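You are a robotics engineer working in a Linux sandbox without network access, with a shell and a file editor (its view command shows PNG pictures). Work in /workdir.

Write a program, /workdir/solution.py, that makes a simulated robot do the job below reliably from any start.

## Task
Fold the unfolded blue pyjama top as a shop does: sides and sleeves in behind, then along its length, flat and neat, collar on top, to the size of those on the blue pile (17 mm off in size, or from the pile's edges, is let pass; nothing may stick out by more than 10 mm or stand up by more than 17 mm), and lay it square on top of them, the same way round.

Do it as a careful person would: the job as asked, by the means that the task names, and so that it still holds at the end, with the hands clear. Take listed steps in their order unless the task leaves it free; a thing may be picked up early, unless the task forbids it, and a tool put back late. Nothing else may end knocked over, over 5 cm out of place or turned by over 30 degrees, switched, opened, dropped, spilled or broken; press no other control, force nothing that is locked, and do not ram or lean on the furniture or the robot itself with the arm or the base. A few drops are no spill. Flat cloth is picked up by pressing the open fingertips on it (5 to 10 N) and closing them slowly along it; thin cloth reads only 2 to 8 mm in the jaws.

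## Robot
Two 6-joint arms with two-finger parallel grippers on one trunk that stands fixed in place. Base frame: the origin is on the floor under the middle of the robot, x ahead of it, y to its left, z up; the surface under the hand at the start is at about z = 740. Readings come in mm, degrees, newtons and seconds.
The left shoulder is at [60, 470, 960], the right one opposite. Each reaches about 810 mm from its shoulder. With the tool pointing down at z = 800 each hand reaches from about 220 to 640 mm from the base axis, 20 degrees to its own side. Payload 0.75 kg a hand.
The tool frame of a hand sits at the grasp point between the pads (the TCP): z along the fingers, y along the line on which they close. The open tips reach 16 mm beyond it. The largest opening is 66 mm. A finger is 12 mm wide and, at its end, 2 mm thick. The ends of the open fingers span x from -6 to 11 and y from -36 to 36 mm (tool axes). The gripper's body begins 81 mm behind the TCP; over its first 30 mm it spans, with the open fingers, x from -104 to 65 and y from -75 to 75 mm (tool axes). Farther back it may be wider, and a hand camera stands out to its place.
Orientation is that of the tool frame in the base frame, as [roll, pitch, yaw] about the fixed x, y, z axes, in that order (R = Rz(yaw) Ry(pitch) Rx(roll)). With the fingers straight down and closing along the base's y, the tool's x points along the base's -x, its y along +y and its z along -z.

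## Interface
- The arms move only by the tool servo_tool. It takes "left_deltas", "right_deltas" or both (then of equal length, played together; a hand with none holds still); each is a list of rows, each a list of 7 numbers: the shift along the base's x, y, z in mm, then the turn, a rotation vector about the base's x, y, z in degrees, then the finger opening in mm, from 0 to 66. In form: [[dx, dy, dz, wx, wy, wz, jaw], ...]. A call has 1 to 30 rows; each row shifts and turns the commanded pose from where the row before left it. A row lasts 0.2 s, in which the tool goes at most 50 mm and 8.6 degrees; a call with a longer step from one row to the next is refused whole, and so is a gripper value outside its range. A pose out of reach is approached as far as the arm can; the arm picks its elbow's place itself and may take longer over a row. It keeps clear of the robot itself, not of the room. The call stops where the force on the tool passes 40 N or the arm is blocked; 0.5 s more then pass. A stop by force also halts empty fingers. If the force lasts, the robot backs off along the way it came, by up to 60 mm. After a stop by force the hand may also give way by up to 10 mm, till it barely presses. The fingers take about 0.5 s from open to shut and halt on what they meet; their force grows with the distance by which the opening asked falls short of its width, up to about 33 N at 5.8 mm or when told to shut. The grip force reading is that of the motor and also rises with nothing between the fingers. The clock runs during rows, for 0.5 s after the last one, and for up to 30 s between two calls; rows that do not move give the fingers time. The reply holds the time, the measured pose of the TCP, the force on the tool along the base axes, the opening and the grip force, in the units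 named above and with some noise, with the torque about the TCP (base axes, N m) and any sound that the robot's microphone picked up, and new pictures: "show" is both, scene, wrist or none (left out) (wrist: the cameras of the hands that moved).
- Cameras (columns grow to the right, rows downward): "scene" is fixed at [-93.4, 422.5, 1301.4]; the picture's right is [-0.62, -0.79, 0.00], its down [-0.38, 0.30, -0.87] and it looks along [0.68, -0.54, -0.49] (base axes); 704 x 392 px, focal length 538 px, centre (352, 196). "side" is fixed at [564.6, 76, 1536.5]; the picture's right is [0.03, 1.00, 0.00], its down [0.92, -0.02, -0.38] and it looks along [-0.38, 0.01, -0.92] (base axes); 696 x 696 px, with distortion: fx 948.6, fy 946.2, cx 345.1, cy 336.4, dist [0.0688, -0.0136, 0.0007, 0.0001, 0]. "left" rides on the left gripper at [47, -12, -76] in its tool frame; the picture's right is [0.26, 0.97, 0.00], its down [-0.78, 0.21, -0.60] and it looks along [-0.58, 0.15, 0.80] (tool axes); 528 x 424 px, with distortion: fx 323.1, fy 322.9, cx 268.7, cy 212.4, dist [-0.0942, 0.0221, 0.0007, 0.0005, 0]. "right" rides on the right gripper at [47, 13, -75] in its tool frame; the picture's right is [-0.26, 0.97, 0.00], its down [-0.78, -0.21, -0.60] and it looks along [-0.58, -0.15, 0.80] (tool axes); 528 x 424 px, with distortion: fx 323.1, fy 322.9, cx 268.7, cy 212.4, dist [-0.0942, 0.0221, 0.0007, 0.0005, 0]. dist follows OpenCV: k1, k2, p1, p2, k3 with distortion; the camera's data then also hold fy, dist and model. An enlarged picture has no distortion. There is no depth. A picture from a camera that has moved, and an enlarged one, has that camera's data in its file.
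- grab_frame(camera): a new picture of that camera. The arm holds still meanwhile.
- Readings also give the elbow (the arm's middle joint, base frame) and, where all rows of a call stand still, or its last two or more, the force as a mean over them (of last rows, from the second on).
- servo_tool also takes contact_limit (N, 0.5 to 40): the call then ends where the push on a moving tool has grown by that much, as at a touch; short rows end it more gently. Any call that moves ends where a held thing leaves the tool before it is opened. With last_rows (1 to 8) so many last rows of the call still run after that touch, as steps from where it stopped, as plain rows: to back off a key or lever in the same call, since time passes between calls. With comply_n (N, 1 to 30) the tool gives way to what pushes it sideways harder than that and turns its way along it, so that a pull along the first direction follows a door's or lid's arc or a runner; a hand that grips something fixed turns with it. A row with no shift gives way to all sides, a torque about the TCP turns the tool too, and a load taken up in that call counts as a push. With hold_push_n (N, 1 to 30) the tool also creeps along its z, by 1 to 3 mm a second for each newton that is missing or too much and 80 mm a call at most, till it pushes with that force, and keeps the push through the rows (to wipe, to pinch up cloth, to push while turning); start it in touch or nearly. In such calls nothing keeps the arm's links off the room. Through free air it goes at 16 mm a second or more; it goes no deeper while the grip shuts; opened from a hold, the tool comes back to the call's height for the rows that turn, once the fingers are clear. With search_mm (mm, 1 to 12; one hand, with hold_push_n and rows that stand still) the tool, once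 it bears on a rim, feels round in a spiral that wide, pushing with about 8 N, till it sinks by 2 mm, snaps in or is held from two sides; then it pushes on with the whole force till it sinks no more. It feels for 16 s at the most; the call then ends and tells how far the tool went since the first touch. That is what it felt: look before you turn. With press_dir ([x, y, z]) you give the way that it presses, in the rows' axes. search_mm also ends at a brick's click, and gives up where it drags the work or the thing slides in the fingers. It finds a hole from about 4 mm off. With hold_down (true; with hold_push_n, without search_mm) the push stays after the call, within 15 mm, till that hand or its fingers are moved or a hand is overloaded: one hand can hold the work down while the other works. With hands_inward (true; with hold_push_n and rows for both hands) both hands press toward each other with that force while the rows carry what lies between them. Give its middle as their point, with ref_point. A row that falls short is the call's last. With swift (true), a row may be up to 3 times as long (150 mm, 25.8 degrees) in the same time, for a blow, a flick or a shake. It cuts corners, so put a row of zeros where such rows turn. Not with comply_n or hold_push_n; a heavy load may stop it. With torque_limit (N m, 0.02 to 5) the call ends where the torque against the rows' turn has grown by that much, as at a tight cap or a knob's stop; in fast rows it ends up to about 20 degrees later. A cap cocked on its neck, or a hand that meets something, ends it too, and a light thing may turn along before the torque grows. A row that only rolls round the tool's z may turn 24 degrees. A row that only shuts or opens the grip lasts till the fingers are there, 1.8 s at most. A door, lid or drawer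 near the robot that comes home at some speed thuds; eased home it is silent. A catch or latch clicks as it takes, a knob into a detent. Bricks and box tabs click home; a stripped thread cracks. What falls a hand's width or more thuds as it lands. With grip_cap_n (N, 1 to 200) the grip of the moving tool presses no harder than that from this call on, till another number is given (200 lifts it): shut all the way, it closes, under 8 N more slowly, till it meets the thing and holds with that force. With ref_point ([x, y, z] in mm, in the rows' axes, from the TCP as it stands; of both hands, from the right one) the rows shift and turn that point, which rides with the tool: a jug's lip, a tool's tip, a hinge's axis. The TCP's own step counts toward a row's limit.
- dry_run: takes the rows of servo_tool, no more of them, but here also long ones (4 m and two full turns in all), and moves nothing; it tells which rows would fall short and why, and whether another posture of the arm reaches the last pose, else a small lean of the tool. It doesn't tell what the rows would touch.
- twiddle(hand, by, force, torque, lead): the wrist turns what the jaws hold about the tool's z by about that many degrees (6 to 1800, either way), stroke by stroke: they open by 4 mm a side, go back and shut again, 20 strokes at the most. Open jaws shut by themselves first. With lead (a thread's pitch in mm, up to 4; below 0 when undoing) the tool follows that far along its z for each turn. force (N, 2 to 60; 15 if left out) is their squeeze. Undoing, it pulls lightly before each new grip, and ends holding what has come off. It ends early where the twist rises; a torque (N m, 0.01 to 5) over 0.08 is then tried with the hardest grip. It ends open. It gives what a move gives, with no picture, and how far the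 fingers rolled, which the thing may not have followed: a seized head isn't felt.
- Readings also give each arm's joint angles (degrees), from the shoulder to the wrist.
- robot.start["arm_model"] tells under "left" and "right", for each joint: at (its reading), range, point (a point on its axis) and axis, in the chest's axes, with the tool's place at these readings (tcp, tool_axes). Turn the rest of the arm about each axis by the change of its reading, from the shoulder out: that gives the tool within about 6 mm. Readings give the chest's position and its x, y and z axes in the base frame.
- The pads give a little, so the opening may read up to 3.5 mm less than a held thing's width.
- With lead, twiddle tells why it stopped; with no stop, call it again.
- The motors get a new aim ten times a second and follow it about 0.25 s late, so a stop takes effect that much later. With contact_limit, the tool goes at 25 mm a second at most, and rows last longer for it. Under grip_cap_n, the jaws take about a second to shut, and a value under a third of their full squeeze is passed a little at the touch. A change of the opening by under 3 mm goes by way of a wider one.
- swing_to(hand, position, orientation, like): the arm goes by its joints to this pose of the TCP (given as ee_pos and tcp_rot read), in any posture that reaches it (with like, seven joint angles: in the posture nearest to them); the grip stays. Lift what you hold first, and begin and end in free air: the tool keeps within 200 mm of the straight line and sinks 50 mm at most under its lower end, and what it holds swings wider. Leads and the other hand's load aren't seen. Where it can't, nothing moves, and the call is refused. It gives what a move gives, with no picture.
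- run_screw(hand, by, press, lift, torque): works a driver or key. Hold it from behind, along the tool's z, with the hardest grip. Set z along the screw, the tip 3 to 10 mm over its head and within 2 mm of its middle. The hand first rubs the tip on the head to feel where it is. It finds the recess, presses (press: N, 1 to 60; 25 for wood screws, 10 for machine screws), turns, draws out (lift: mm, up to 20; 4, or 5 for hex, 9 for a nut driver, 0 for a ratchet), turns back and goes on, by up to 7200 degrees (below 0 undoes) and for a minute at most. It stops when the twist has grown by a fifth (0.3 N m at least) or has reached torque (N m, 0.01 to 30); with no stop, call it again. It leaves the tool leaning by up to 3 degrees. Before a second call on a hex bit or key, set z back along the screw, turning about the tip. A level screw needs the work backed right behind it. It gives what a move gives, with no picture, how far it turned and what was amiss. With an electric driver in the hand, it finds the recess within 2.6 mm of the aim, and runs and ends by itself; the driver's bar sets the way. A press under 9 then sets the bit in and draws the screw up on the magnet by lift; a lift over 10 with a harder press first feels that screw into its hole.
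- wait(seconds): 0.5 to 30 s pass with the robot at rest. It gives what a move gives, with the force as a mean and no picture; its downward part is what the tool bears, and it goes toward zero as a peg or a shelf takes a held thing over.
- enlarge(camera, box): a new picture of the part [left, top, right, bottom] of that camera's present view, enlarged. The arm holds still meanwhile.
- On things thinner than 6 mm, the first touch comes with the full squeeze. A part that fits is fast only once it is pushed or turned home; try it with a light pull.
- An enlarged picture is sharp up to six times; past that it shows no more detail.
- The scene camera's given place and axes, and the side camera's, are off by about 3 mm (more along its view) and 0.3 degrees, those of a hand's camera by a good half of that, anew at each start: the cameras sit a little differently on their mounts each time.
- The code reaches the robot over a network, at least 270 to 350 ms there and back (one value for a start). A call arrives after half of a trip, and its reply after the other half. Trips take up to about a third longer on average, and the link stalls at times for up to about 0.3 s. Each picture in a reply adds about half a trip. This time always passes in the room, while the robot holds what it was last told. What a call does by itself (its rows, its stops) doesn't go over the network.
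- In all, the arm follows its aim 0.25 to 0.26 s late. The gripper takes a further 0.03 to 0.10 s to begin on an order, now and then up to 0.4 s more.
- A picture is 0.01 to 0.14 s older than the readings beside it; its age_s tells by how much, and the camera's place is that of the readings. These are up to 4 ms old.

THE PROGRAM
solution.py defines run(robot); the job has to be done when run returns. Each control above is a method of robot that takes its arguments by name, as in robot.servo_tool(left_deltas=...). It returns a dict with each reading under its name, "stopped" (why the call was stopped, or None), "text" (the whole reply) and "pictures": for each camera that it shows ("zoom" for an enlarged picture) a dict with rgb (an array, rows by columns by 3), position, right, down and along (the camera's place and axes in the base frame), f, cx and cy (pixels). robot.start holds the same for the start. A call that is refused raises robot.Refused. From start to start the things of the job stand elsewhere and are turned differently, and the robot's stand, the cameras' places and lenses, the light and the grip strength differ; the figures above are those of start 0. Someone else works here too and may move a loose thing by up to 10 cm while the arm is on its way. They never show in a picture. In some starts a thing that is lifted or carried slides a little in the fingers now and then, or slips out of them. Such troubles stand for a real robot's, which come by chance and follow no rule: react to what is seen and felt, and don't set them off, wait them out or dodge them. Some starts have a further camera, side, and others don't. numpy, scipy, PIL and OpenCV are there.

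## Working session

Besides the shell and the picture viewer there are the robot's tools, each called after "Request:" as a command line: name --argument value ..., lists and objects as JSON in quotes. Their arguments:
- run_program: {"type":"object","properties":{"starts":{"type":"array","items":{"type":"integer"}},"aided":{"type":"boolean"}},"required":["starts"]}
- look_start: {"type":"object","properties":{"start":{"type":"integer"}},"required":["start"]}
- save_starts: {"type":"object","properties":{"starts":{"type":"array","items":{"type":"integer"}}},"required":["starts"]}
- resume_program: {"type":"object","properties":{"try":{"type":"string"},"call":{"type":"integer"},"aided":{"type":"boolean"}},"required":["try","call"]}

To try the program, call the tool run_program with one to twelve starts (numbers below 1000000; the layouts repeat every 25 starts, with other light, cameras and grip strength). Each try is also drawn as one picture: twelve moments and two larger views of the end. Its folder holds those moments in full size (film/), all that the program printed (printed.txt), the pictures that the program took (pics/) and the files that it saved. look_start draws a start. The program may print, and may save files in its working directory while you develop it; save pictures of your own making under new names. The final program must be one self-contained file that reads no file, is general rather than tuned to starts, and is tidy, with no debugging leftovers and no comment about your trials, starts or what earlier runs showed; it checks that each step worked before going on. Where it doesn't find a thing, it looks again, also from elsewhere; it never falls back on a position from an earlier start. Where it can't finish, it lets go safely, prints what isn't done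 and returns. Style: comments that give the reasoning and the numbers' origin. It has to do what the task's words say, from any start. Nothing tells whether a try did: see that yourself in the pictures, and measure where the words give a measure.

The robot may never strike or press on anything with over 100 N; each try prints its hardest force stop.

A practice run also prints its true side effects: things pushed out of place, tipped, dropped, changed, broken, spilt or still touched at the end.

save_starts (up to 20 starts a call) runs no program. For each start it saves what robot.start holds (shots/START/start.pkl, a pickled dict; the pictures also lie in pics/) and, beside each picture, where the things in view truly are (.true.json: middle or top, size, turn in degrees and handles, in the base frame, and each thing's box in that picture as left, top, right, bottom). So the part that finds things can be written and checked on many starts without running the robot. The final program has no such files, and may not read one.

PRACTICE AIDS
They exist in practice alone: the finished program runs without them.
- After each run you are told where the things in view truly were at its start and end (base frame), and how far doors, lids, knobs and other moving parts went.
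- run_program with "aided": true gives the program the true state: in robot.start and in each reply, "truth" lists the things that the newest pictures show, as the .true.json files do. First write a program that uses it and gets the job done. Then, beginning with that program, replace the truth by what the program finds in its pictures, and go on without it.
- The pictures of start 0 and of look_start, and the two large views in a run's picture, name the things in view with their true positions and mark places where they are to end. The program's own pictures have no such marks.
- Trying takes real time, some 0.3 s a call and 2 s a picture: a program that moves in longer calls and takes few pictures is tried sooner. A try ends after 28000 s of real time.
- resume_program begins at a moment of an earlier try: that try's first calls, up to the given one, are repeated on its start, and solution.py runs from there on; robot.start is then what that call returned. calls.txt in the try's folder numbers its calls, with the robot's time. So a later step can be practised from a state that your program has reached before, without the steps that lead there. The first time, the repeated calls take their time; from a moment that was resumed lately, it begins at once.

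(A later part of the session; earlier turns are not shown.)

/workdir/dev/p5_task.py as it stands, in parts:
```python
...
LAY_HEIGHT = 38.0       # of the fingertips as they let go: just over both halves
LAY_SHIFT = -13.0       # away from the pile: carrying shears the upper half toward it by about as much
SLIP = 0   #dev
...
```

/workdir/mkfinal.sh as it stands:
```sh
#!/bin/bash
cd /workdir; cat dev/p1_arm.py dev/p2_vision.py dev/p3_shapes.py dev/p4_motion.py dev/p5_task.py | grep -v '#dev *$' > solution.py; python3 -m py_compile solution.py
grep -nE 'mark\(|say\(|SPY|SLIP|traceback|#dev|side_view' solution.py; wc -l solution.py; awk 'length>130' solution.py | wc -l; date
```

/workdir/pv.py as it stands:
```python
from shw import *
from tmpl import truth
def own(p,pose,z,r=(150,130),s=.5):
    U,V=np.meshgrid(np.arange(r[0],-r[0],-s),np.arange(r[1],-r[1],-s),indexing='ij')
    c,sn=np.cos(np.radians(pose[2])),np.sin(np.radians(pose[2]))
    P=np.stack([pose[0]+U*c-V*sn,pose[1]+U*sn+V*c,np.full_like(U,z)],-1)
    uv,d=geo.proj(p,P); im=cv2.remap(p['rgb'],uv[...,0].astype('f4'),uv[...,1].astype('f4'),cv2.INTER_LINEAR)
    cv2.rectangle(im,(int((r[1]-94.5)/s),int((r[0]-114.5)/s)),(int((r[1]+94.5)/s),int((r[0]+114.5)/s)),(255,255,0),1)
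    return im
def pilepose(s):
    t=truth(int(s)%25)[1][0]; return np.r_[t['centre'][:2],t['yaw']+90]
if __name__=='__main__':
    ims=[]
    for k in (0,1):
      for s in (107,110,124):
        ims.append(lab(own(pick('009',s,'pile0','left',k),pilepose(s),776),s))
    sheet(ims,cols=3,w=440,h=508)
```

```bash
cd /workdir && sed -i 's/^LAY_SHIFT = -13.0 /LAY_SHIFT = -11.5 /' dev/p5_task.py && cp -r dev dev_033 && ./mkfinal.sh && cp solution.py final_034.py && sed -n 100,520p solution.py
```

```text
1179 solution.py
0
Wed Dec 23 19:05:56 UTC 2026
        weight = np.array([1.0, 1.0, 1.0, 3.0, 3.0, 3.0])     # a degree counts as 3 mm, the hand being 200 mm long
        best, least = joints, np.inf
        for _ in range(30):
            place, rot, jacobian = self.forward(joints)
            error = np.r_[tcp - place, turn_of(axes @ rot.T)] * weight
            if np.linalg.norm(error) < least:
                best, least = joints, np.linalg.norm(error)
            if least < 0.05:
                break
            jacobian = jacobian * weight[:, None]
            step = np.linalg.solve(jacobian.T @ jacobian + 0.01 * np.eye(6), jacobian.T @ error)
            joints = np.clip(joints + step / max(1.0, np.abs(step).max() / 15.0), *self.limits)
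        return best

    def within_reach(self, tip, axes, toward=None):
        """These tool axes, the tips leaned away from the shoulder (or toward a heading) as far as the reach demands."""
        toward = angle_of(tip - self.shoulder) if toward is None else toward
        for lean in range(60):
            leaned = turn(lean * heading(toward - 90.0)) @ axes
            if np.linalg.norm(tip - self.shoulder - self.HAND * leaned[:, 2]) < self.REACH:
                break
        return leaned

    def read(self, reply):
        self.joints = np.array(reply[self.name + "_joint angles"])[self.JOINTS]
        self.gap = reply[self.name + "_finger_gap"]

    def pose(self):
        """The true point between the fingertips and the true tool axes."""
        tcp, axes, _ = self.forward(self.joints + self.offset)
        return tcp + TIP * axes[:, 2], axes

    def lead(self, joints):
        """By how many degrees the command has to run ahead of these joint angles."""
        levers = np.degrees(self.forward(joints)[2][2])
        return (self.LAG + self.LAG_PER_MM * np.abs(levers)) * self.drag + self.SAG + self.SAG_PER_MM * levers

    def rows(self, path, stride=1.0):
        """Rows for a path of (tip, axes, jaw), the command running ahead by each joint's lag."""
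        rows, joints = [], self.joints
        for tip, axes, jaw in path:
            goal = self.inverse(tip - TIP * axes[:, 2], axes, joints + self.offset) - self.offset
            self.drag = np.clip(self.drag + (goal - joints) / 0.3, -1.0, 1.0)
            joints = goal
            place, rot, _ = self.forward(joints + self.lead(joints))
            shift, spin = place - self.command[0], turn_of(rot @ self.command[1].T)
            share = stride / max(stride, np.linalg.norm(shift) / 49.5, np.linalg.norm(spin) / 8.5)    # a row's limits
            self.command = (self.command[0] + share * shift, turn(share * spin) @ self.command[1])
            self.aim, self.jaw = (tip, axes), float(np.clip(jaw, 0.0, WIDE_OPEN))
            rows.append([*(share * shift).tolist(), *(share * spin).tolist(), self.jaw])
        return rows

    def learn(self, gain):
        """After a move through free air, the arm's place shows where the robot's command truly is."""
        place, rot, _ = self.forward(self.joints + self.lead(self.joints))
        gains = np.array([gain, gain, 1.0 if self.unsure else gain])      # unsure: the robot has changed its height
        self.command = (self.command[0] + gains * (place - self.command[0]),
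                        turn(gain * turn_of(rot @ self.command[1].T)) @ self.command[1])
        self.unsure = False

    def reset_command(self):
        """At the start and after a stop, the command is where the arm stands."""
        self.command = self.forward(self.joints + self.lead(self.joints))[:2]
        self.aim, self.unsure = self.pose(), True


# ---------------------------------------------------------------- seeing

class View:
    """A picture, the place of its camera, and the points where blue cloth borders on the table."""

    def __init__(self, picture, camera, arm=None):
        self.camera, self.arm = camera, arm
        self.rgb = picture["rgb"]
        self.lens = np.array([[picture["f"], 0, picture["cx"]], [0, picture.get("fy", picture["f"]), picture["cy"]],
                              [0, 0, 1.0]])
        self.dist = np.array(picture.get("dist", np.zeros(5)), float)
        self.given = (np.array(picture["position"], float),
                      np.array([picture["right"], picture["down"], picture["along"]], float).T)
        if arm is not None:     # keep a hand camera's place in the tool's frame
            self.joints = arm.joints
            tcp, axes, _ = arm.forward(self.joints)
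            self.given = (axes.T @ (self.given[0] - tcp), axes.T @ self.given[1])

    def segment(self, cast):
        """Sort the pixels; cast is the ratio of blue to red that this camera gives to white."""
        smooth = cv2.GaussianBlur(self.rgb.astype(np.float32), (0, 0), 0.9)
        red, blue = smooth[..., 0] * cast, smooth[..., 2]
        # The cloth has 1.73 times as much blue as red and the table as much of each; the
        # robot's black parts stay under 58 of 255.
        self.lit = smooth.max(axis=2) > 58
        self.cloth = cv2.morphologyEx(((blue > 1.32 * red) & self.lit).astype(np.uint8), cv2.MORPH_OPEN,
                                      np.ones((3, 3), np.uint8))
        self.bare = self.lit & (blue < 1.2 * red)
        contours = [c[:, 0] for c in cv2.findContours(self.cloth, cv2.RETR_LIST, cv2.CHAIN_APPROX_NONE)[0]
                    if len(c) > 60]
        pixels = np.vstack([c[::3] for c in contours] + [np.zeros((0, 2))]).astype(np.float32)
        along = np.vstack([(np.roll(c, -3, 0) - np.roll(c, 3, 0))[::3] for c in contours] + [np.zeros((0, 2))])
        outward = np.c_[-along[:, 1], along[:, 0]] / np.maximum(np.linalg.norm(along, axis=1), 1e-6)[:, None]
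        self.edge = self.outward = np.zeros((0, 3))
        if len(pixels) == 0:
            return
        # Across a true edge the surplus of blue falls to nothing while red rises; where a
        # finger hides the cloth, red falls too. The edge is where half of the surplus is gone.
        steps = np.arange(-4.0, 5.1, 1.0)
        probe = (pixels[:, None] + steps[:, None] * outward[:, None]).astype(np.float32)
        surplus, reds = (cv2.remap(layer, probe, None, cv2.INTER_LINEAR, borderValue=0) for layer in (blue - red, red))
        inside, outside = surplus[:, :2].mean(axis=1), surplus[:, -2:].mean(axis=1)
        good = (inside > 15) & (outside < 0.35 * inside)
        good &= (reds[:, -2:].min(axis=1) > 1.1 * reds[:, :2].mean(axis=1)) & (reds[:, 0] > 0)
        good &= reds.min(axis=1) > 0.55 * reds[:, 0]
        level = (surplus - outside[:, None]) / np.maximum(inside - outside, 1.0)[:, None]
        shift = steps[0] - 0.5 + np.clip(2.0 * level - 0.5, 0.0, 1.0).sum(axis=1)
        if good.any():
            pixels = (pixels + shift[:, None] * outward)[good]
            self.edge = self.rays(pixels)
            self.outward = self.rays(pixels + outward[good]) - self.edge

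    def rays(self, pixels):
        """Directions through pixels, in the camera's axes."""
        flat = cv2.undistortPoints(np.asarray(pixels, float).reshape(-1, 1, 2), self.lens, self.dist)[:, 0]
        return np.c_[flat, np.ones(len(flat))]

    def place(self, mount):
        """Put the camera where it truly is, given the error of its mount (a shift and a turn)."""
        self.origin, self.axes = self.given[0] + mount[:3], turn(mount[3:]) @ self.given[1]
        self.frame = np.eye(3)
        if self.arm is not None:
            self.tcp, self.frame, self.jacobian = self.arm.forward(self.joints + self.arm.offset)
            self.origin, self.axes = self.tcp + self.frame @ self.origin, self.frame @ self.axes

    def on_plane(self, rays, height):
        """Where rays meet a level plane, and their course for each mm of height."""
        ways = rays @ self.axes.T
        drift = ways / np.minimum(ways[:, 2:], -1e-3)
        return self.origin + drift * (height - self.origin[2]), drift

    def sample(self, layer, points):
        """A layer of the picture at points of the room; 0 where they are out of view."""
        local = (points - self.origin) @ self.axes
        depth = np.maximum(local[..., 2], 1e-3)
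        x, y = local[..., 0] / depth, local[..., 1] / depth
        r2 = np.minimum(x * x + y * y, 4.0)
        k1, k2, p1, p2, _ = self.dist
        grow = 1 + k1 * r2 + k2 * r2 * r2
        u = self.lens[0, 0] * (x * grow + 2 * p1 * x * y + p2 * (r2 + 2 * x * x)) + self.lens[0, 2]
        v = self.lens[1, 1] * (y * grow + 2 * p2 * x * y + p1 * (r2 + 2 * y * y)) + self.lens[1, 2]
        grid = np.clip(np.stack([u, v], axis=-1), -9.0, 9999.0).astype(np.float32)
        grid[r2 >= 4.0] = -9.0
        return cv2.remap(layer, grid, None, cv2.INTER_LINEAR, borderValue=0)


def place_points(points, pose):
    """Points of a thing's own frame in the base frame; pose is x, y and the turn in degrees."""
    points = np.array(points, float)
    points[..., :2] = points[..., :2] @ turn(pose[2] * UP)[:2, :2].T + pose[:2]
    return points


def own_points(points, pose):
    return (np.asarray(points, float)[..., :2] - pose[:2]) @ turn(pose[2] * UP)[:2, :2]


def nearest_side(ground, drift, outward, polygon, use=None):
    """For each ray the nearest side of an anticlockwise polygon that faces the same way as its edge.

    A ray meets the table at ground and lies drift farther on for each mm of height.
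    Gives the side, how far along it the ray passes, its outward normal and the distance.
    """
    sides = np.roll(polygon, -1, axis=0) - polygon
    heights, sides = polygon[:, 2] + sides[:, 2] / 2, sides[:, :2]
    normals = np.c_[sides[:, 1], -sides[:, 0]] / np.linalg.norm(sides, axis=1)[:, None]
    offsets = ground[:, None] + drift[:, None] * heights[:, None] - polygon[:, :2]
    share = np.clip((offsets * sides).sum(axis=2) / (sides * sides).sum(axis=1), 0.0, 1.0)
    distance = np.linalg.norm(offsets - share[..., None] * sides, axis=2)
    distance[outward @ normals.T < 0.7 * np.linalg.norm(outward, axis=1)[:, None]] = 1e4
    if use is not None:
        distance[:, ~use] = 1e4
    side, each = distance.argmin(axis=1), np.arange(len(ground))
    return side, share[each, side], normals[side], distance[each, side]


class Eyes:
    """Takes pictures and fits outlines to them, and with the outlines the errors of arms and cameras."""

    # How far off each thing may be: a joint's reading in degrees, a camera's mount in mm and degrees.
    JOINT_SPREAD = [1.0, 0.8, 1.0, 2.5, 2.0, 2.0]
    HAND_MOUNT_SPREAD = [1.5, 1.5, 1.5, 0.25, 0.25, 0.25]
    FIXED_MOUNT_SPREAD = [3.0, 3.0, 5.0, 0.3, 0.3, 0.3]

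    def __init__(self, start, arms):
        self.arms = arms
        self.cameras = list(start["pictures"])
        self.slots, spread = {}, []
        for key, values in ([((name, "joints"), self.JOINT_SPREAD) for name in arms]
                            + [((c, "mount"), self.HAND_MOUNT_SPREAD if c in arms else self.FIXED_MOUNT_SPREAD)
                               for c in self.cameras] + [("table", [2.0])]):
            self.slots[key] = slice(len(spread), len(spread) + len(values))
            spread += values
        self.errors = np.zeros(len(spread))
        self.certainty = np.diag(np.array(spread) ** -2.0)
        self.cast = {}
        for camera, picture in start["pictures"].items():      # the white table is the reddest thing in view
            pixels = cv2.GaussianBlur(picture["rgb"].astype(np.float32), (0, 0), 1.5).reshape(-1, 3)
            grey = pixels[np.abs(np.log((pixels[:, 2] + 1) / (pixels[:, 0] + 1))) < 0.3]
            white = grey[grey[:, 0] > np.percentile(grey[:, 0], 93)]
            self.cast[camera] = float(np.median(white[:, 2] / white[:, 0]))

    @property
    def table(self):
        return 740.0 + float(self.errors[self.slots["table"]][0])

    def views(self, reply):
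        found = []
        for camera, picture in reply["pictures"].items():
            view = View(picture, camera, self.arms.get(camera))
            view.segment(self.cast[camera])
            found.append(view)
        self.place(found)
        return found

    def place(self, views):
        for name, arm in self.arms.items():
            arm.offset = self.errors[self.slots[name, "joints"]].copy()
        for view in views:
            view.place(self.errors[self.slots[view.camera, "mount"]])

    def plan(self, views, points):
        """For a grid of points: 1 where the views show cloth, -1 where bare table, 0 where neither."""
        votes = sum(v.sample(v.cloth.astype(np.float32) - v.bare, points) for v in views)
        return np.clip(votes, -1.0, 1.0)

    def fit(self, views, outline, guess, spread, gates=(25, 12, 6, 4, 3), calibrate=False, use=None):
        """Fit the numbers of outline(numbers), corners with their heights over the table, to the views' edges.

        Gauss-Newton; edge points farther off than the gate of a round are left out.
        With calibrate, the errors of arms and cameras are fitted along and kept.
        Gives the numbers and the edge points that were matched.
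        """
        guess, count = np.array(guess, float), len(self.errors)
        numbers, known = guess.copy(), self.errors.copy()
        free = slice(0 if calibrate else count, None)
        for gate in gates:
            self.place(views)
            polygon = outline(numbers)
            moves = np.stack([(outline(numbers + 0.01 * e) - polygon) / 0.01 for e in np.eye(len(numbers))], axis=-1)
            normal = np.diag(np.r_[np.zeros(count), np.array(spread, float) ** -2.0])
            normal[:count, :count] = self.certainty
            pull = normal @ np.r_[known - self.errors, guess - numbers]
            matched = [np.zeros((0, 2))]
            for view in views:
                ground, drift = view.on_plane(view.edge, self.table)
                outward = view.on_plane(view.edge + view.outward, self.table)[0] - ground
                side, share, n, distance = nearest_side(ground[:, :2], drift[:, :2], outward[:, :2], polygon, use)
                near = distance < gate
                if near.sum() < 5:
                    continue
                ground, drift, outward, side, share, n = (a[near] for a in (ground, drift, outward, side, share, n))
                after = (side + 1) % len(polygon)
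                points = ground + drift * (polygon[side, 2] * (1 - share) + polygon[after, 2] * share)[:, None]
                miss = ((points - polygon[side])[:, :2] * n).sum(axis=1)
                # How the miss changes when the ray is shifted, then when the camera is shifted and turned.
                slope = np.c_[n, -(n * drift[:, :2]).sum(axis=1)]
                rows = np.zeros((len(miss), len(pull)))
                twist = np.radians(np.cross(points - view.origin, slope))
                rows[:, self.slots[view.camera, "mount"]] = np.c_[slope @ view.frame, twist @ view.frame]
                if view.arm is not None:
                    twist = np.radians(np.cross(points - view.tcp, slope))
                    rows[:, self.slots[view.camera, "joints"]] = np.c_[slope, twist] @ view.jacobian
                rows[:, self.slots["table"]] = -slope[:, 2:]
                moved = moves[side] * (1 - share)[:, None, None] + moves[after] * share[:, None, None]
                rows[:, count:] = -(moved * slope[..., None]).sum(axis=1)
                # A point is good to about a pixel, and to the cloth's thickness where seen at a slant. Its
                # neighbours share its error, so a picture counts as no more than 40 independent points.
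                error2 = 0.5 + (outward * outward).sum(axis=1) * 0.5 + 2.0 * slope[:, 2] ** 2
                weight = (1 - (distance[near] / gate) ** 2) ** 2 / error2 * min(0.4, 40.0 / len(miss))
                normal += rows.T @ (rows * weight[:, None])
                pull -= rows.T @ (miss * weight)
                matched.append(points[:, :2])
            covariance = np.linalg.inv(normal[free, free])
            step = covariance @ pull[free]
            numbers += step[-len(numbers):]
            if calibrate:
                self.errors += step[:count]
        if calibrate:
            self.certainty = np.linalg.inv(covariance[:count, :count])
        self.place(views)
        return numbers, np.vstack(matched)


# ---------------------------------------------------------------- the top's shape

# The left half of a short-sleeved top, in its own frame: the origin is the middle of the hem and
# the collar lies toward -x. Hem corner, armpit, the cuff's two ends (the outer one is blunt),
# shoulder, the collar's foot and tip, and the neckline. The fit scales it to the top that is seen.
HALF_TOP = np.array([(0, 166), (-263, 166), (-247, 202.5), (-339, 260), (-348, 251), (-381, 196.5), (-410, 140),
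                     (-440, 64), (-451, 53), (-438, 32), (-434, 0)], float)
FLAT_HEIGHT = 4.0       # of the flat top's edge over the table


def top_outline(numbers):
    """numbers: x, y, turn, and by how many percent the top is longer and wider than HALF_TOP."""
    whole = np.vstack([HALF_TOP, HALF_TOP[-2::-1] * [1, -1]])
    return place_points(np.c_[whole * (1 + numbers[3:5] / 100.0), np.full(len(whole), FLAT_HEIGHT)], numbers)


def table_grid(height, cell, x=(100.0, 800.0), y=(-560.0, 720.0)):
    xs, ys = np.meshgrid(np.arange(*x, cell), np.arange(*y, cell), indexing="ij")
    return np.dstack([xs, ys, np.full_like(xs, height)])


def search(eyes, views, outline, ignore=None, turns=range(-180, 180, 5)):
    """A rough pose of an outline: it is slid and turned over the plan of the table.

    Cloth counts for a pose just inside the outline and against it just outside; the
    middle is left out, as a print may be white. Cloth within the polygon ignore is left out too.
    """
    cell, reach, band = 8.0, 44, np.ones((9, 9), np.uint8)
    grid = table_grid(eyes.table + outline[:, 2].mean(), cell)
    plan = eyes.plan(views, grid)
    if ignore is not None:
        cv2.fillPoly(plan, [np.round((ignore[:, :2] - grid[0, 0, :2]) / cell)[:, ::-1].astype(np.int32)], 0.0)
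    plan, middle = np.pad(plan, reach), (outline.max(axis=0) + outline.min(axis=0)) / 2
    best = (-np.inf, None)
    for angle in turns:
        origin = -place_points(middle, [0, 0, angle])[:2]
        corners = place_points(outline, [*origin, angle])[:, 1::-1] / cell + reach
        shape = cv2.fillPoly(np.zeros((2 * reach + 1,) * 2, np.float32), [np.round(corners).astype(np.int32)], 1.0)
        score = cv2.matchTemplate(plan, 2 * shape - cv2.erode(shape, band) - cv2.dilate(shape, band), cv2.TM_CCORR)
        row, column = np.unravel_index(score.argmax(), score.shape)
        if score[row, column] > best[0]:
            best = (score[row, column], np.r_[grid[row, column, :2] + origin, angle])
    return best[1]


def marks_along(outline):
    """Points every 5 mm or so along an anticlockwise outline, and the outward direction at each."""
    marks, normals = [], []
    for start, end in zip(outline, np.roll(outline, -1, axis=0)):
        count, normal = int(np.linalg.norm(end - start) / 5.0) + 1, np.cross(end - start, UP)
        marks.append(np.linspace(start, end, count, endpoint=False))
        normals.append(np.tile(normal / np.linalg.norm(normal), (count, 1)))
    return np.vstack(marks), np.vstack(normals)


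def coverage(outline, matched):
    """The share of an outline's length along which edge points were found."""
    if len(matched) == 0:
        return 0.0
    marks = marks_along(outline)[0]
    return float((np.linalg.norm(marks[:, None, :2] - matched, axis=2).min(axis=1) < 8.0).mean())


MOVED = 0.15        # misplaced() is next to nothing for a flat thing in its place, and a sixth once it is 20 mm off


def misplaced(eyes, views, outline):
    """The share of the probes in view, 12 mm inside and outside an outline, that show table for cloth or cloth for table."""
    marks, normals = marks_along(outline + eyes.table * UP)
    votes = eyes.plan(views, np.stack([marks - 12.0 * normals, marks + 12.0 * normals])) * [[1], [-1]]
    return float((votes < -0.5).sum() / max(20, (np.abs(votes) > 0.5).sum()))


ROLL_HEIGHT = 11.0      # a fold rolls to about twice this height, and is widest half-way up


def shoulder_line(half_width):
    """How far from the hem the shoulder's edge lies at this distance from the middle."""
    return float(np.interp(half_width, HALF_TOP[7:4:-1, 1], HALF_TOP[7:4:-1, 0]))


def strip_outline(numbers):
    """The top with its sides folded in: x, y, turn, then the half-widths at hem, middle and shoulder, left and right."""
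    halves = []
    for side, (hem, middle, shoulder) in ((1, numbers[3:6]), (-1, numbers[6:9])):
        half = np.array([(0, hem - 30, FLAT_HEIGHT), (0, hem, ROLL_HEIGHT), (-200, middle, ROLL_HEIGHT),
                         (shoulder_line(shoulder), shoulder, ROLL_HEIGHT)]
                        + [(u, v, FLAT_HEIGHT) for u, v in HALF_TOP[7:]])
        halves.append(half * [1, side, 1])
    return place_points(np.vstack([halves[0], halves[1][-2::-1]]), numbers)


def lower_outline(numbers):
    """The hem's end of that strip: x, y, turn, and the half-widths at the hem and 170 mm from it."""
    half = np.array([(0, numbers[3] - 30, FLAT_HEIGHT), (0, numbers[3], ROLL_HEIGHT), (-170, numbers[4], ROLL_HEIGHT)])
    return place_points(np.vstack([half, half[::-1] * [1, -1, 1]]), numbers)


def packet_outline(numbers, base=0.0):
    """A folded top, its collar toward +x: x, y and turn of its middle, length and width."""
    end, side = numbers[3] / 2, numbers[4] / 2
    tip = HALF_TOP[:, 0].min()
    half = np.array([(end + tip - u, v, 14.0) for u, v in HALF_TOP[:6:-1]]
                    + [(end + tip - shoulder_line(side), side, 18.0), (-end + 12, side, 18.0), (-end, side - 25, 16.0)])
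    return place_points(np.vstack([half, half[:0:-1] * [1, -1, 1]]) + base * UP, numbers)


def collar_outline(numbers):
    """The collar's end of a folded top, which lies on the table: x, y and turn of the neckline's middle, half-width."""
    neck, side = HALF_TOP[-1, 0], numbers[3]
    half = np.array([(neck - u, v, 5.0) for u, v in HALF_TOP[:6:-1]]
                    + [(neck - shoulder_line(side), side, 8.0), (-32, side, 12.0)])
    return place_points(np.vstack([half, half[:0:-1] * [1, -1, 1]]), numbers)


FOLDED = np.array([229.0, 189.0])       # length and width of the tops on the pile
PILE_HEIGHT = 42.0                      # two of them
# The left half of a top on the pile, seen from above: neckline, collar, shoulder, side and fold.
HALF_FOLDED = np.array([(96, 0), (99, 28), (108, 51), (97, 61), (88, 88), (-98, 88), (-109, 72), (-114, 35)], float)


def pile_outline(numbers):
    """numbers: x, y and turn of the upper top, its collar toward +x, and by how many percent it is larger."""
    whole = np.vstack([HALF_FOLDED, HALF_FOLDED[:0:-1] * [1, -1]]) * (1 + numbers[3] / 100.0)
    return place_points(np.c_[whole, np.full(len(whole), PILE_HEIGHT - 8.0)], numbers)


# ---------------------------------------------------------------- moving

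class Rig:
    """The robot with its two arms and its eyes."""
```

Request:
run_program --starts '[862,863,864,865,866,867,868,869,870,871,872,873]'

```text
start 862: the program ran to its end; ended at 186 s after 79 calls; force stops 0; side effects: none; picture: runs/034_start862/film.png
truly, at the start (base frame, mm): unfolded blue pyjama top middle [409.0, -23.0, 742.0], its own corners (two of the hem, then the upper outer ends) [[626.0, 163.0, 742.0], [654.0, -169.0, 742.0], [315.0, -284.0, 743.0], [273.0, 219.0, 743.0]], the middle of its top edge [207.0, -40.0, 742.0], 100% lying open; folded blue pyjama top middle [327.0, 446.0, 771.0], turned -105.0 degrees; folded blue pyjama top middle [325.0, 448.0, 750.0], turned -107.0 degrees
truly, at the end (base frame, mm): unfolded blue pyjama top middle [313.0, 448.0, 794.0], its own corners (two of the hem, then the upper outer ends) [[414.0, 492.0, 783.0], [372.0, 353.0, 787.0], [367.0, 480.0, 797.0], [316.0, 395.0, 795.0]], the middle of its top edge [414.0, 419.0, 783.0], 27% lying open; folded blue pyjama top middle [327.0, 446.0, 771.0], turned -105.0 degrees; folded blue pyjama top middle [325.0, 448.0, 750.0], turned -107.0 degrees; parcel leaflet middle [591.0, 470.0, 873.0], turned 90.0 degrees
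truly, parts that move: small brown box back top flap turns from 90 (shut) to 0 (open) degrees: 0 at the start, 0 to 0 on the way, 0 at the end; small brown box right top flap turns from 90 (shut) to 0 (open) degrees: -0 at the start, -0 to -0 on the way, -0 at the end; small brown box front top flap turns from 90 (shut) to 0 (open) degrees: 0 at the start, 0 to 0 on the way, 0 at the end; small brown box left top flap turns from 90 (shut) to 0 (open) degrees: 0 at the start, 0 to 0 on the way, 0 at the end; small brown box back wall turns from 90 (shut) to 0 (open) degrees: 178 at the start, 178 to 178 on the way, 178 at the end; small brown box left wall turns from 90 (shut) to 0 (open) degrees: 2 at the start, 2 to 2 on the way, 2 at the end; small brown box back bottom flap turns from 90 (shut) to 0 (open) degrees: 0 at the start, 0 to 0 on the way, 0 at the end; small brown box left bottom flap turns from 90 (shut) to 0 (open) degrees: 0 at the start, 0 to 0 on the way, 0 at the end
The folded top lies on the pile: it measures 220 by 186 mm, its edges within 6 mm of the pile's.

start 863: the program ran to its end; ended at 173 s after 74 calls; force stops 0; side effects: none; picture: runs/034_start863/film.png
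truly, at the start (base frame, mm): unfolded blue pyjama top middle [432.0, -38.0, 742.0], its own corners (two of the hem, then the upper outer ends) [[629.0, 168.0, 742.0], [690.0, -159.0, 742.0], [366.0, -307.0, 743.0], [273.0, 189.0, 743.0]], the middle of its top edge [233.0, -75.0, 742.0], 100% lying open; folded blue pyjama top middle [342.0, 403.0, 771.0], turned -95.0 degrees; folded blue pyjama top middle [340.0, 402.0, 750.0], turned -97.0 degrees; parcel leaflet middle [591.0, 470.0, 873.0], turned 90.0 degrees
truly, at the end (base frame, mm): unfolded blue pyjama top middle [330.0, 403.0, 794.0], its own corners (two of the hem, then the upper outer ends) [[418.0, 468.0, 785.0], [403.0, 318.0, 787.0], [376.0, 456.0, 798.0], [346.0, 345.0, 796.0]], the middle of its top edge [439.0, 392.0, 783.0], 27% lying open; folded blue pyjama top middle [342.0, 403.0, 771.0], turned -95.0 degrees; folded blue pyjama top middle [340.0, 402.0, 750.0], turned -97.0 degrees; parcel leaflet middle [591.0, 470.0, 873.0], turned 90.0 degrees
truly, parts that move: small brown box back top flap turns from 90 (shut) to 0 (open) degrees: 0 at the start, 0 to 0 on the way, 0 at the end; small brown box right top flap turns from 90 (shut) to 0 (open) degrees: -0 at the start, -0 to -0 on the way, -0 at the end; small brown box front top flap turns from 90 (shut) to 0 (open) degrees: 0 at the start, 0 to 0 on the way, 0 at the end; small brown box left top flap turns from 90 (shut) to 0 (open) degrees: 0 at the start, 0 to 0 on the way, 0 at the end; small brown box back wall turns from 90 (shut) to 0 (open) degrees: 178 at the start, 178 to 178 on the way, 178 at the end; small brown box left wall turns from 90 (shut) to 0 (open) degrees: 2 at the start, 2 to 2 on the way, 2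 at the end; small brown box back bottom flap turns from 90 (shut) to 0 (open) degrees: 0 at the start, 0 to 0 on the way, 0 at the end
The folded top lies on the pile: it measures 222 by 179 mm, its edges within 6 mm of the pile's.

start 864: the program ran to its end; ended at 172 s after 74 calls; force stops 0; side effects: none; picture: runs/034_start864/film.png
truly, at the start (base frame, mm): unfolded blue pyjama top middle [474.0, -83.0, 742.0], its own corners (two of the hem, then the upper outer ends) [[715.0, 70.0, 742.0], [695.0, -262.0, 742.0], [345.0, -328.0, 743.0], [374.0, 176.0, 743.0]], the middle of its top edge [271.0, -71.0, 742.0], 100% lying open; folded blue pyjama top middle [348.0, 359.0, 771.0], turned -86.0 degrees; folded blue pyjama top middle [349.0, 364.0, 750.0], turned -88.0 degrees
truly, at the end (base frame, mm): unfolded blue pyjama top middle [338.0, 361.0, 794.0], its own corners (two of the hem, then the upper outer ends) [[405.0, 434.0, 787.0], [433.0, 299.0, 787.0], [372.0, 421.0, 800.0], [377.0, 307.0, 796.0]], the middle of its top edge [444.0, 365.0, 786.0], 26% lying open; folded blue pyjama top middle [348.0, 359.0, 771.0], turned -86.0 degrees; folded blue pyjama top middle [349.0, 364.0, 750.0], turned -88.0 degrees
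truly, parts that move: small brown box back top flap turns from 90 (shut) to 0 (open) degrees: 0 at the start, 0 to 0 on the way, 0 at the end; small brown box front top flap turns from 90 (shut) to 0 (open) degrees: 0 at the start, 0 to 0 on the way, 0 at the end; small brown box left top flap turns from 90 (shut) to 0 (open) degrees: 0 at the start, 0 to 0 on the way, 0 at the end; small brown box back wall turns from 90 (shut) to 0 (open) degrees: 178 at the start, 178 to 178 on the way, 178 at the end; small brown box left wall turns from 90 (shut) to 0 (open) degrees: 2 at the start, 2 to 2 on the way, 2 at the end; small brown box back bottom flap turns from 90 (shut) to 0 (open) degrees: 0 at the start, 0 to 0 on the way, 0 at the end; small brown box left bottom flap turns from 90 (shut) to 0 (open) degrees: 0 at the start, 0 to 0 on the way, 0 at the end
The folded top lies on the pile: it measures 222 by 178 mm, its edges within 4 mm of the pile's.

start 865: the program ran to its end; ended at 203 s after 92 calls; force stops 0; side effects: none; picture: runs/034_start865/film.png
truly, at the start (base frame, mm): unfolded blue pyjama top middle [429.0, -21.0, 742.0], its own corners (two of the hem, then the upper outer ends) [[633.0, 178.0, 742.0], [683.0, -151.0, 742.0], [353.0, -288.0, 743.0], [277.0, 211.0, 743.0]], the middle of its top edge [228.0, -52.0, 742.0], 100% lying open; folded blue pyjama top middle [330.0, 440.0, 771.0], turned -83.0 degrees; folded blue pyjama top middle [330.0, 447.0, 750.0], turned -85.0 degrees
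truly, at the end (base frame, mm): unfolded blue pyjama top middle [311.0, 433.0, 794.0], its own corners (two of the hem, then the upper outer ends) [[385.0, 496.0, 783.0], [398.0, 359.0, 787.0], [332.0, 428.0, 786.0], [339.0, 376.0, 800.0]], the middle of its top edge [414.0, 443.0, 783.0], 26% lying open; folded blue pyjama top middle [330.0, 440.0, 771.0], turned -83.0 degrees; folded blue pyjama top middle [330.0, 447.0, 750.0], turned -85.0 degrees; parcel leaflet middle [591.0, 470.0, 873.0], turned 90.0 degrees
truly, parts that move: small brown box back top flap turns from 90 (shut) to 0 (open) degrees: 0 at the start, 0 to 0 on the way, 0 at the end; small brown box right top flap turns from 90 (shut) to 0 (open) degrees: -0 at the start, -0 to -0 on the way, -0 at the end; small brown box front top flap turns from 90 (shut) to 0 (open) degrees: 0 at the start, 0 to 0 on the way, 0 at the end; small brown box left top flap turns from 90 (shut) to 0 (open) degrees: 0 at the start, 0 to 0 on the way, 0 at the end; small brown box back wall turns from 90 (shut) to 0 (open) degrees: 178 at the start, 178 to 178 on the way, 178 at the end; small brown box left wall turns from 90 (shut) to 0 (open) degrees: 2 at the start, 2 to 2 on the way, 2 at the end; small brown box back bottom flap turns from 90 (shut) to 0 (open) degrees: 0 at the start, 0 to 0 on the way, 0 at the end
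The folded top lies on the pile: it measures 223 by 188 mm, its edges within 15 mm of the pile's.

start 866: the program ran to its end; ended at 172 s after 74 calls; force stops 0; side effects: none; picture: runs/034_start866/film.png
truly, at the start (base frame, mm): unfolded blue pyjama top middle [432.0, 18.0, 742.0], its own corners (two of the hem, then the upper outer ends) [[633.0, 220.0, 742.0], [688.0, -109.0, 742.0], [360.0, -250.0, 743.0], [278.0, 248.0, 743.0]], the middle of its top edge [232.0, -15.0, 742.0], 100% lying open; folded blue pyjama top middle [329.0, 463.0, 771.0], turned -109.0 degrees; folded blue pyjama top middle [327.0, 468.0, 750.0], turned -111.0 degrees
truly, at the end (base frame, mm): unfolded blue pyjama top middle [321.0, 470.0, 794.0], its own corners (two of the hem, then the upper outer ends) [[416.0, 522.0, 783.0], [383.0, 380.0, 786.0], [375.0, 504.0, 796.0], [324.0, 415.0, 799.0]], the middle of its top edge [421.0, 433.0, 783.0], 27% lying open; folded blue pyjama top middle [329.0, 463.0, 771.0], turned -109.0 degrees; folded blue pyjama top middle [327.0, 468.0, 750.0], turned -111.0 degrees; parcel leaflet middle [592.0, 520.0, 873.0], turned 90.0 degrees
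truly, parts that move: small brown box back top flap turns from 90 (shut) to 0 (open) degrees: 0 at the start, 0 to 0 on the way, 0 at the end; small brown box front top flap turns from 90 (shut) to 0 (open) degrees: 0 at the start, 0 to 0 on the way, 0 at the end; small brown box right top flap turns from 90 (shut) to 0 (open) degrees: -0 at the start, -0 to -0 on the way, -0 at the end; small brown box left top flap turns from 90 (shut) to 0 (open) degrees: 0 at the start, 0 to 0 on the way, 0 at the end; small brown box back wall turns from 90 (shut) to 0 (open) degrees: 178 at the start, 178 to 178 on the way, 178 at the end; small brown box left wall turns from 90 (shut) to 0 (open) degrees: 2 at the start, 2 to 2 on the way, 2 at the end; small brown box back bottom flap turns from 90 (shut) to 0 (open) degrees: 0 at the start, 0 to 0 on the way, 0 at the end; small brown box left bottom flap turns from 90 (shut) to 0 (open) degrees: 0 at the start, 0 to 0 on the way, 0 at the end
The folded top lies on the pile: it measures 219 by 184 mm, its edges within 5 mm of the pile's.

start 867: the program ran to its end; ended at 171 s after 74 calls; force stops 0; side effects: none; picture: runs/034_start867/film.png
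truly, at the start (base frame, mm): unfolded blue pyjama top middle [423.0, -19.0, 742.0], its own corners (two of the hem, then the upper outer ends) [[626.0, 181.0, 742.0], [677.0, -148.0, 742.0], [348.0, -286.0, 743.0], [271.0, 212.0, 743.0]], the middle of its top edge [223.0, -50.0, 742.0], 100% lying open; folded blue pyjama top middle [336.0, 408.0, 771.0], turned -94.0 degrees; folded blue pyjama top middle [335.0, 408.0, 750.0], turned -96.0 degrees
truly, at the end (base frame, mm): unfolded blue pyjama top middle [327.0, 414.0, 793.0], its own corners (two of the hem, then the upper outer ends) [[412.0, 485.0, 787.0], [413.0, 338.0, 787.0], [370.0, 460.0, 799.0], [312.0, 441.0, 787.0]], the middle of its top edge [437.0, 405.0, 785.0], 27% lying open; folded blue pyjama top middle [336.0, 408.0, 771.0], turned -94.0 degrees; folded blue pyjama top middle [335.0, 408.0, 750.0], turned -96.0 degrees; parcel leaflet middle [591.0, 470.0, 873.0], turned 90.0 degrees
truly, parts that move: small brown box back top flap turns from 90 (shut) to 0 (open) degrees: 0 at the start, 0 to 0 on the way, 0 at the end; small brown box right top flap turns from 90 (shut) to 0 (open) degrees: -0 at the start, -0 to -0 on the way, -0 at the end; small brown box front top flap turns from 90 (shut) to 0 (open) degrees: 0 at the start, 0 to 0 on the way, 0 at the end; small brown box left top flap turns from 90 (shut) to 0 (open) degrees: 0 at the start, 0 to 0 on the way, 0 at the end; small brown box back wall turns from 90 (shut) to 0 (open) degrees: 178 at the start, 178 to 178 on the way, 178 at the end; small brown box left wall turns from 90 (shut) to 0 (open) degrees: 2 at the start, 2 to 2 on the way, 2 at the end; small brown box back bottom flap turns from 90 (shut)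 to 0 (open) degrees: 0 at the start, 0 to 0 on the way, 0 at the end
The folded top lies on the pile: it measures 223 by 188 mm, its edges within 6 mm of the pile's.

start 868: the program ran to its end; ended at 171 s after 74 calls; force stops 0; side effects: none; picture: runs/034_start868/film.png
truly, at the start (base frame, mm): unfolded blue pyjama top middle [432.0, -21.0, 742.0], its own corners (two of the hem, then the upper outer ends) [[661.0, 148.0, 742.0], [665.0, -185.0, 742.0], [322.0, -274.0, 742.0], [314.0, 230.0, 743.0]], the middle of its top edge [229.0, -24.0, 742.0], 100% lying open; folded blue pyjama top middle [344.0, 369.0, 771.0], turned -88.0 degrees; folded blue pyjama top middle [343.0, 373.0, 750.0], turned -90.0 degrees; parcel leaflet middle [591.0, 470.0, 873.0], turned 90.0 degrees
truly, at the end (base frame, mm): unfolded blue pyjama top middle [332.0, 374.0, 794.0], its own corners (two of the hem, then the upper outer ends) [[406.0, 446.0, 783.0], [424.0, 305.0, 787.0], [364.0, 434.0, 803.0], [351.0, 338.0, 786.0]], the middle of its top edge [437.0, 379.0, 783.0], 27% lying open; folded blue pyjama top middle [344.0, 369.0, 771.0], turned -88.0 degrees; folded blue pyjama top middle [343.0, 373.0, 750.0], turned -90.0 degrees; parcel leaflet middle [591.0, 470.0, 873.0], turned 90.0 degrees
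truly, parts that move: small brown box back top flap turns from 90 (shut) to 0 (open) degrees: 0 at the start, 0 to 0 on the way, 0 at the end; small brown box right top flap turns from 90 (shut) to 0 (open) degrees: -0 at the start, -0 to -0 on the way, -0 at the end; small brown box front top flap turns from 90 (shut) to 0 (open) degrees: 0 at the start, 0 to 0 on the way, 0 at the end; small brown box left top flap turns from 90 (shut) to 0 (open) degrees: 0 at the start, 0 to 0 on the way, 0 at the end; small brown box back wall turns from 90 (shut) to 0 (open) degrees: 178 at the start, 178 to 178 on the way, 178 at the end; small brown box left wall turns from 90 (shut) to 0 (open) degrees: 2 at the start, 2 to 2 on the way, 2 at the end; small brown box back bottom flap turns from 90 (shut) to 0 (open) degrees: 0 at the start, 0 to 0 on the way, 0 at the end; small brown box left bottom flap turns from 90 (shut) to 0 (open) degrees: 0 at the start, 0 to 0 on the way, 0 at the end
The folded top lies on the pile: it measures 219 by 191 mm, its edges within 7 mm of the pile's.

start 869: the program ran to its end; ended at 170 s after 74 calls; force stops 0; side effects: none; picture: runs/034_start869/film.png
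truly, at the start (base frame, mm): unfolded blue pyjama top middle [441.0, -62.0, 742.0], its own corners (two of the hem, then the upper outer ends) [[645.0, 137.0, 742.0], [695.0, -192.0, 742.0], [365.0, -329.0, 743.0], [289.0, 170.0, 743.0]], the middle of its top edge [240.0, -93.0, 742.0], 100% lying open; folded blue pyjama top middle [394.0, 370.0, 771.0], turned -95.0 degrees; folded blue pyjama top middle [392.0, 369.0, 750.0], turned -98.0 degrees; parcel leaflet middle [641.0, 420.0, 873.0], turned 90.0 degrees
truly, at the end (base frame, mm): unfolded blue pyjama top middle [387.0, 369.0, 794.0], its own corners (two of the hem, then the upper outer ends) [[463.0, 436.0, 788.0], [468.0, 294.0, 787.0], [425.0, 413.0, 796.0], [416.0, 305.0, 798.0]], the middle of its top edge [499.0, 370.0, 783.0], 26% lying open; folded blue pyjama top middle [394.0, 371.0, 771.0], turned -95.0 degrees; folded blue pyjama top middle [392.0, 369.0, 750.0], turned -98.0 degrees; parcel leaflet middle [641.0, 420.0, 873.0], turned 90.0 degrees
truly, parts that move: small brown box left top flap turns from 90 (shut) to 0 (open) degrees: 0 at the start, 0 to 0 on the way, 0 at the end; small brown box front top flap turns from 90 (shut) to 0 (open) degrees: 0 at the start, 0 to 0 on the way, 0 at the end; small brown box back top flap turns from 90 (shut) to 0 (open) degrees: 0 at the start, 0 to 0 on the way, 0 at the end; small brown box right top flap turns from 90 (shut) to 0 (open) degrees: -0 at the start, -0 to -0 on the way, -0 at the end; small brown box back wall turns from 90 (shut) to 0 (open) degrees: 178 at the start, 178 to 178 on the way, 178 at the end; small brown box left wall turns from 90 (shut) to 0 (open) degrees: 2 at the start, 2 to 2 on the way, 2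 at the end; small brown box back bottom flap turns from 90 (shut) to 0 (open) degrees: 0 at the start, 0 to 0 on the way, 0 at the end
The folded top lies on the pile: it measures 226 by 179 mm, its edges within 6 mm of the pile's.

start 870: the program ran to its end; ended at 171 s after 74 calls; force stops 0; side effects: none; picture: runs/034_start870/film.png
truly, at the start (base frame, mm): unfolded blue pyjama top middle [415.0, -1.0, 742.0], its own corners (two of the hem, then the upper outer ends) [[628.0, 189.0, 742.0], [663.0, -142.0, 742.0], [327.0, -264.0, 743.0], [274.0, 238.0, 743.0]], the middle of its top edge [213.0, -22.0, 742.0], 100% lying open; folded blue pyjama top middle [326.0, 378.0, 771.0], turned -93.0 degrees; folded blue pyjama top middle [325.0, 378.0, 750.0], turned -96.0 degrees; parcel leaflet middle [591.0, 470.0, 873.0], turned 90.0 degrees
truly, at the end (base frame, mm): unfolded blue pyjama top middle [313.0, 375.0, 793.0], its own corners (two of the hem, then the upper outer ends) [[399.0, 435.0, 784.0], [391.0, 287.0, 787.0], [366.0, 413.0, 798.0], [344.0, 334.0, 787.0]], the middle of its top edge [422.0, 369.0, 783.0], 29% lying open; folded blue pyjama top middle [326.0, 378.0, 771.0], turned -93.0 degrees; folded blue pyjama top middle [325.0, 378.0, 750.0], turned -96.0 degrees; parcel leaflet middle [591.0, 470.0, 873.0], turned 90.0 degrees
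truly, parts that move: small brown box back top flap turns from 90 (shut) to 0 (open) degrees: 0 at the start, 0 to 0 on the way, 0 at the end; small brown box right top flap turns from 90 (shut) to 0 (open) degrees: -0 at the start, -0 to -0 on the way, -0 at the end; small brown box front top flap turns from 90 (shut) to 0 (open) degrees: 0 at the start, 0 to 0 on the way, 0 at the end; small brown box left top flap turns from 90 (shut) to 0 (open) degrees: 0 at the start, 0 to 0 on the way, 0 at the end; small brown box back wall turns from 90 (shut) to 0 (open) degrees: 178 at the start, 178 to 178 on the way, 178 at the end; small brown box left wall turns from 90 (shut) to 0 (open) degrees: 2 at the start, 2 to 2 on the way, 2 at the end; small brown box back bottom flap turns from 90 (shut) to 0 (open) degrees: 0 at the start, 0 to 0 on the way, 0 at the end
The folded top lies on the pile: it measures 221 by 199 mm, its edges within 11 mm of the pile's.

start 871: the program ran to its end; ended at 172 s after 74 calls; force stops 0; side effects: none; picture: runs/034_start871/film.png
truly, at the start (base frame, mm): unfolded blue pyjama top middle [418.0, -24.0, 742.0], its own corners (two of the hem, then the upper outer ends) [[615.0, 182.0, 742.0], [676.0, -145.0, 742.0], [351.0, -293.0, 743.0], [259.0, 203.0, 743.0]], the middle of its top edge [219.0, -62.0, 742.0], 100% lying open; folded blue pyjama top middle [326.0, 403.0, 771.0], turned -81.0 degrees; folded blue pyjama top middle [326.0, 411.0, 750.0], turned -84.0 degrees
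truly, at the end (base frame, mm): unfolded blue pyjama top middle [314.0, 399.0, 793.0], its own corners (two of the hem, then the upper outer ends) [[368.0, 473.0, 783.0], [405.0, 325.0, 787.0], [350.0, 443.0, 794.0], [343.0, 363.0, 786.0]], the middle of its top edge [423.0, 411.0, 783.0], 29% lying open; folded blue pyjama top middle [326.0, 403.0, 771.0], turned -81.0 degrees; folded blue pyjama top middle [326.0, 411.0, 750.0], turned -84.0 degrees; parcel leaflet middle [591.0, 470.0, 873.0], turned 90.0 degrees
truly, parts that move: small brown box back top flap turns from 90 (shut) to 0 (open) degrees: 0 at the start, 0 to 0 on the way, 0 at the end; small brown box right top flap turns from 90 (shut) to 0 (open) degrees: -0 at the start, -0 to -0 on the way, -0 at the end; small brown box front top flap turns from 90 (shut) to 0 (open) degrees: 0 at the start, 0 to 0 on the way, 0 at the end; small brown box left top flap turns from 90 (shut) to 0 (open) degrees: 0 at the start, 0 to 0 on the way, 0 at the end; small brown box back wall turns from 90 (shut) to 0 (open) degrees: 178 at the start, 178 to 178 on the way, 178 at the end; small brown box left wall turns from 90 (shut) to 0 (open) degrees: 2 at the start, 2 to 2 on the way, 2 at the end; small brown box back bottom flap turns from 90 (shut) to 0 (open) degrees: 0 at the start, 0 to 0 on the way, 0 at the end
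The folded top lies on the pile: it measures 223 by 197 mm, its edges within 10 mm of the pile's.

start 872: the program ran to its end; ended at 174 s after 74 calls; force stops 0; side effects: none; picture: runs/034_start872/film.png
truly, at the start (base frame, mm): unfolded blue pyjama top middle [413.0, -42.0, 742.0], its own corners (two of the hem, then the upper outer ends) [[635.0, 138.0, 742.0], [653.0, -195.0, 742.0], [312.0, -300.0, 743.0], [285.0, 204.0, 743.0]], the middle of its top edge [210.0, -53.0, 742.0], 100% lying open; folded blue pyjama top middle [337.0, 385.0, 771.0], turned -84.0 degrees; folded blue pyjama top middle [337.0, 392.0, 750.0], turned -86.0 degrees
truly, at the end (base frame, mm): unfolded blue pyjama top middle [325.0, 390.0, 794.0], its own corners (two of the hem, then the upper outer ends) [[393.0, 476.0, 788.0], [420.0, 335.0, 787.0], [359.0, 442.0, 795.0], [362.0, 346.0, 793.0]], the middle of its top edge [435.0, 403.0, 783.0], 27% lying open; folded blue pyjama top middle [337.0, 385.0, 771.0], turned -84.0 degrees; folded blue pyjama top middle [337.0, 392.0, 750.0], turned -86.0 degrees; parcel leaflet middle [591.0, 470.0, 873.0], turned 90.0 degrees
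truly, parts that move: small brown box back top flap turns from 90 (shut) to 0 (open) degrees: 0 at the start, 0 to 0 on the way, 0 at the end; small brown box right top flap turns from 90 (shut) to 0 (open) degrees: -0 at the start, -0 to -0 on the way, -0 at the end; small brown box left top flap turns from 90 (shut) to 0 (open) degrees: 0 at the start, 0 to 0 on the way, 0 at the end; small brown box front top flap turns from 90 (shut) to 0 (open) degrees: 0 at the start, 0 to 0 on the way, 0 at the end; small brown box back wall turns from 90 (shut) to 0 (open) degrees: 178 at the start, 178 to 178 on the way, 178 at the end; small brown box left wall turns from 90 (shut) to 0 (open) degrees: 2 at the start, 2 to 2 on the way, 2 at the end
The folded top lies on the pile: it measures 226 by 184 mm, its edges within 6 mm of the pile's.

start 873: the program ran to its end; ended at 163 s after 74 calls; force stops 0; side effects: none; picture: runs/034_start873/film.png
truly, at the start (base frame, mm): unfolded blue pyjama top middle [445.0, -57.0, 742.0], its own corners (two of the hem, then the upper outer ends) [[656.0, 135.0, 742.0], [694.0, -196.0, 742.0], [359.0, -321.0, 743.0], [302.0, 181.0, 743.0]], the middle of its top edge [243.0, -80.0, 742.0], 100% lying open; folded blue pyjama top middle [355.0, 349.0, 771.0], turned -87.0 degrees; folded blue pyjama top middle [354.0, 354.0, 750.0], turned -90.0 degrees
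truly, at the end (base frame, mm): unfolded blue pyjama top middle [342.0, 352.0, 793.0], its own corners (two of the hem, then the upper outer ends) [[427.0, 420.0, 788.0], [427.0, 280.0, 787.0], [384.0, 404.0, 795.0], [358.0, 306.0, 792.0]], the middle of its top edge [453.0, 346.0, 783.0], 27% lying open; folded blue pyjama top middle [355.0, 349.0, 771.0], turned -87.0 degrees; folded blue pyjama top middle [354.0, 354.0, 750.0], turned -90.0 degrees; parcel leaflet middle [641.0, 420.0, 873.0], turned 90.0 degrees
truly, parts that move: small brown box left top flap turns from 90 (shut) to 0 (open) degrees: 0 at the start, 0 to 0 on the way, 0 at the end; small brown box front top flap turns from 90 (shut) to 0 (open) degrees: 0 at the start, 0 to 0 on the way, 0 at the end; small brown box back top flap turns from 90 (shut) to 0 (open) degrees: 0 at the start, 0 to 0 on the way, 0 at the end; small brown box right top flap turns from 90 (shut) to 0 (open) degrees: -0 at the start, -0 to -0 on the way, -0 at the end; small brown box back wall turns from 90 (shut) to 0 (open) degrees: 178 at the start, 178 to 178 on the way, 178 at the end; small brown box left wall turns from 90 (shut) to 0 (open) degrees: 2 at the start, 2 to 2 on the way, 2 at the end; small brown box back bottom flap turns from 90 (shut) to 0 (open) degrees: 0 at the start, 0 to 0 on the way, 0 at the end
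The folded top lies on the pile: it measures 225 by 185 mm, its edges within 4 mm of the pile's.
```

```bash
cd /workdir && python3 ev4.py 034
```

```text
(no output)
```

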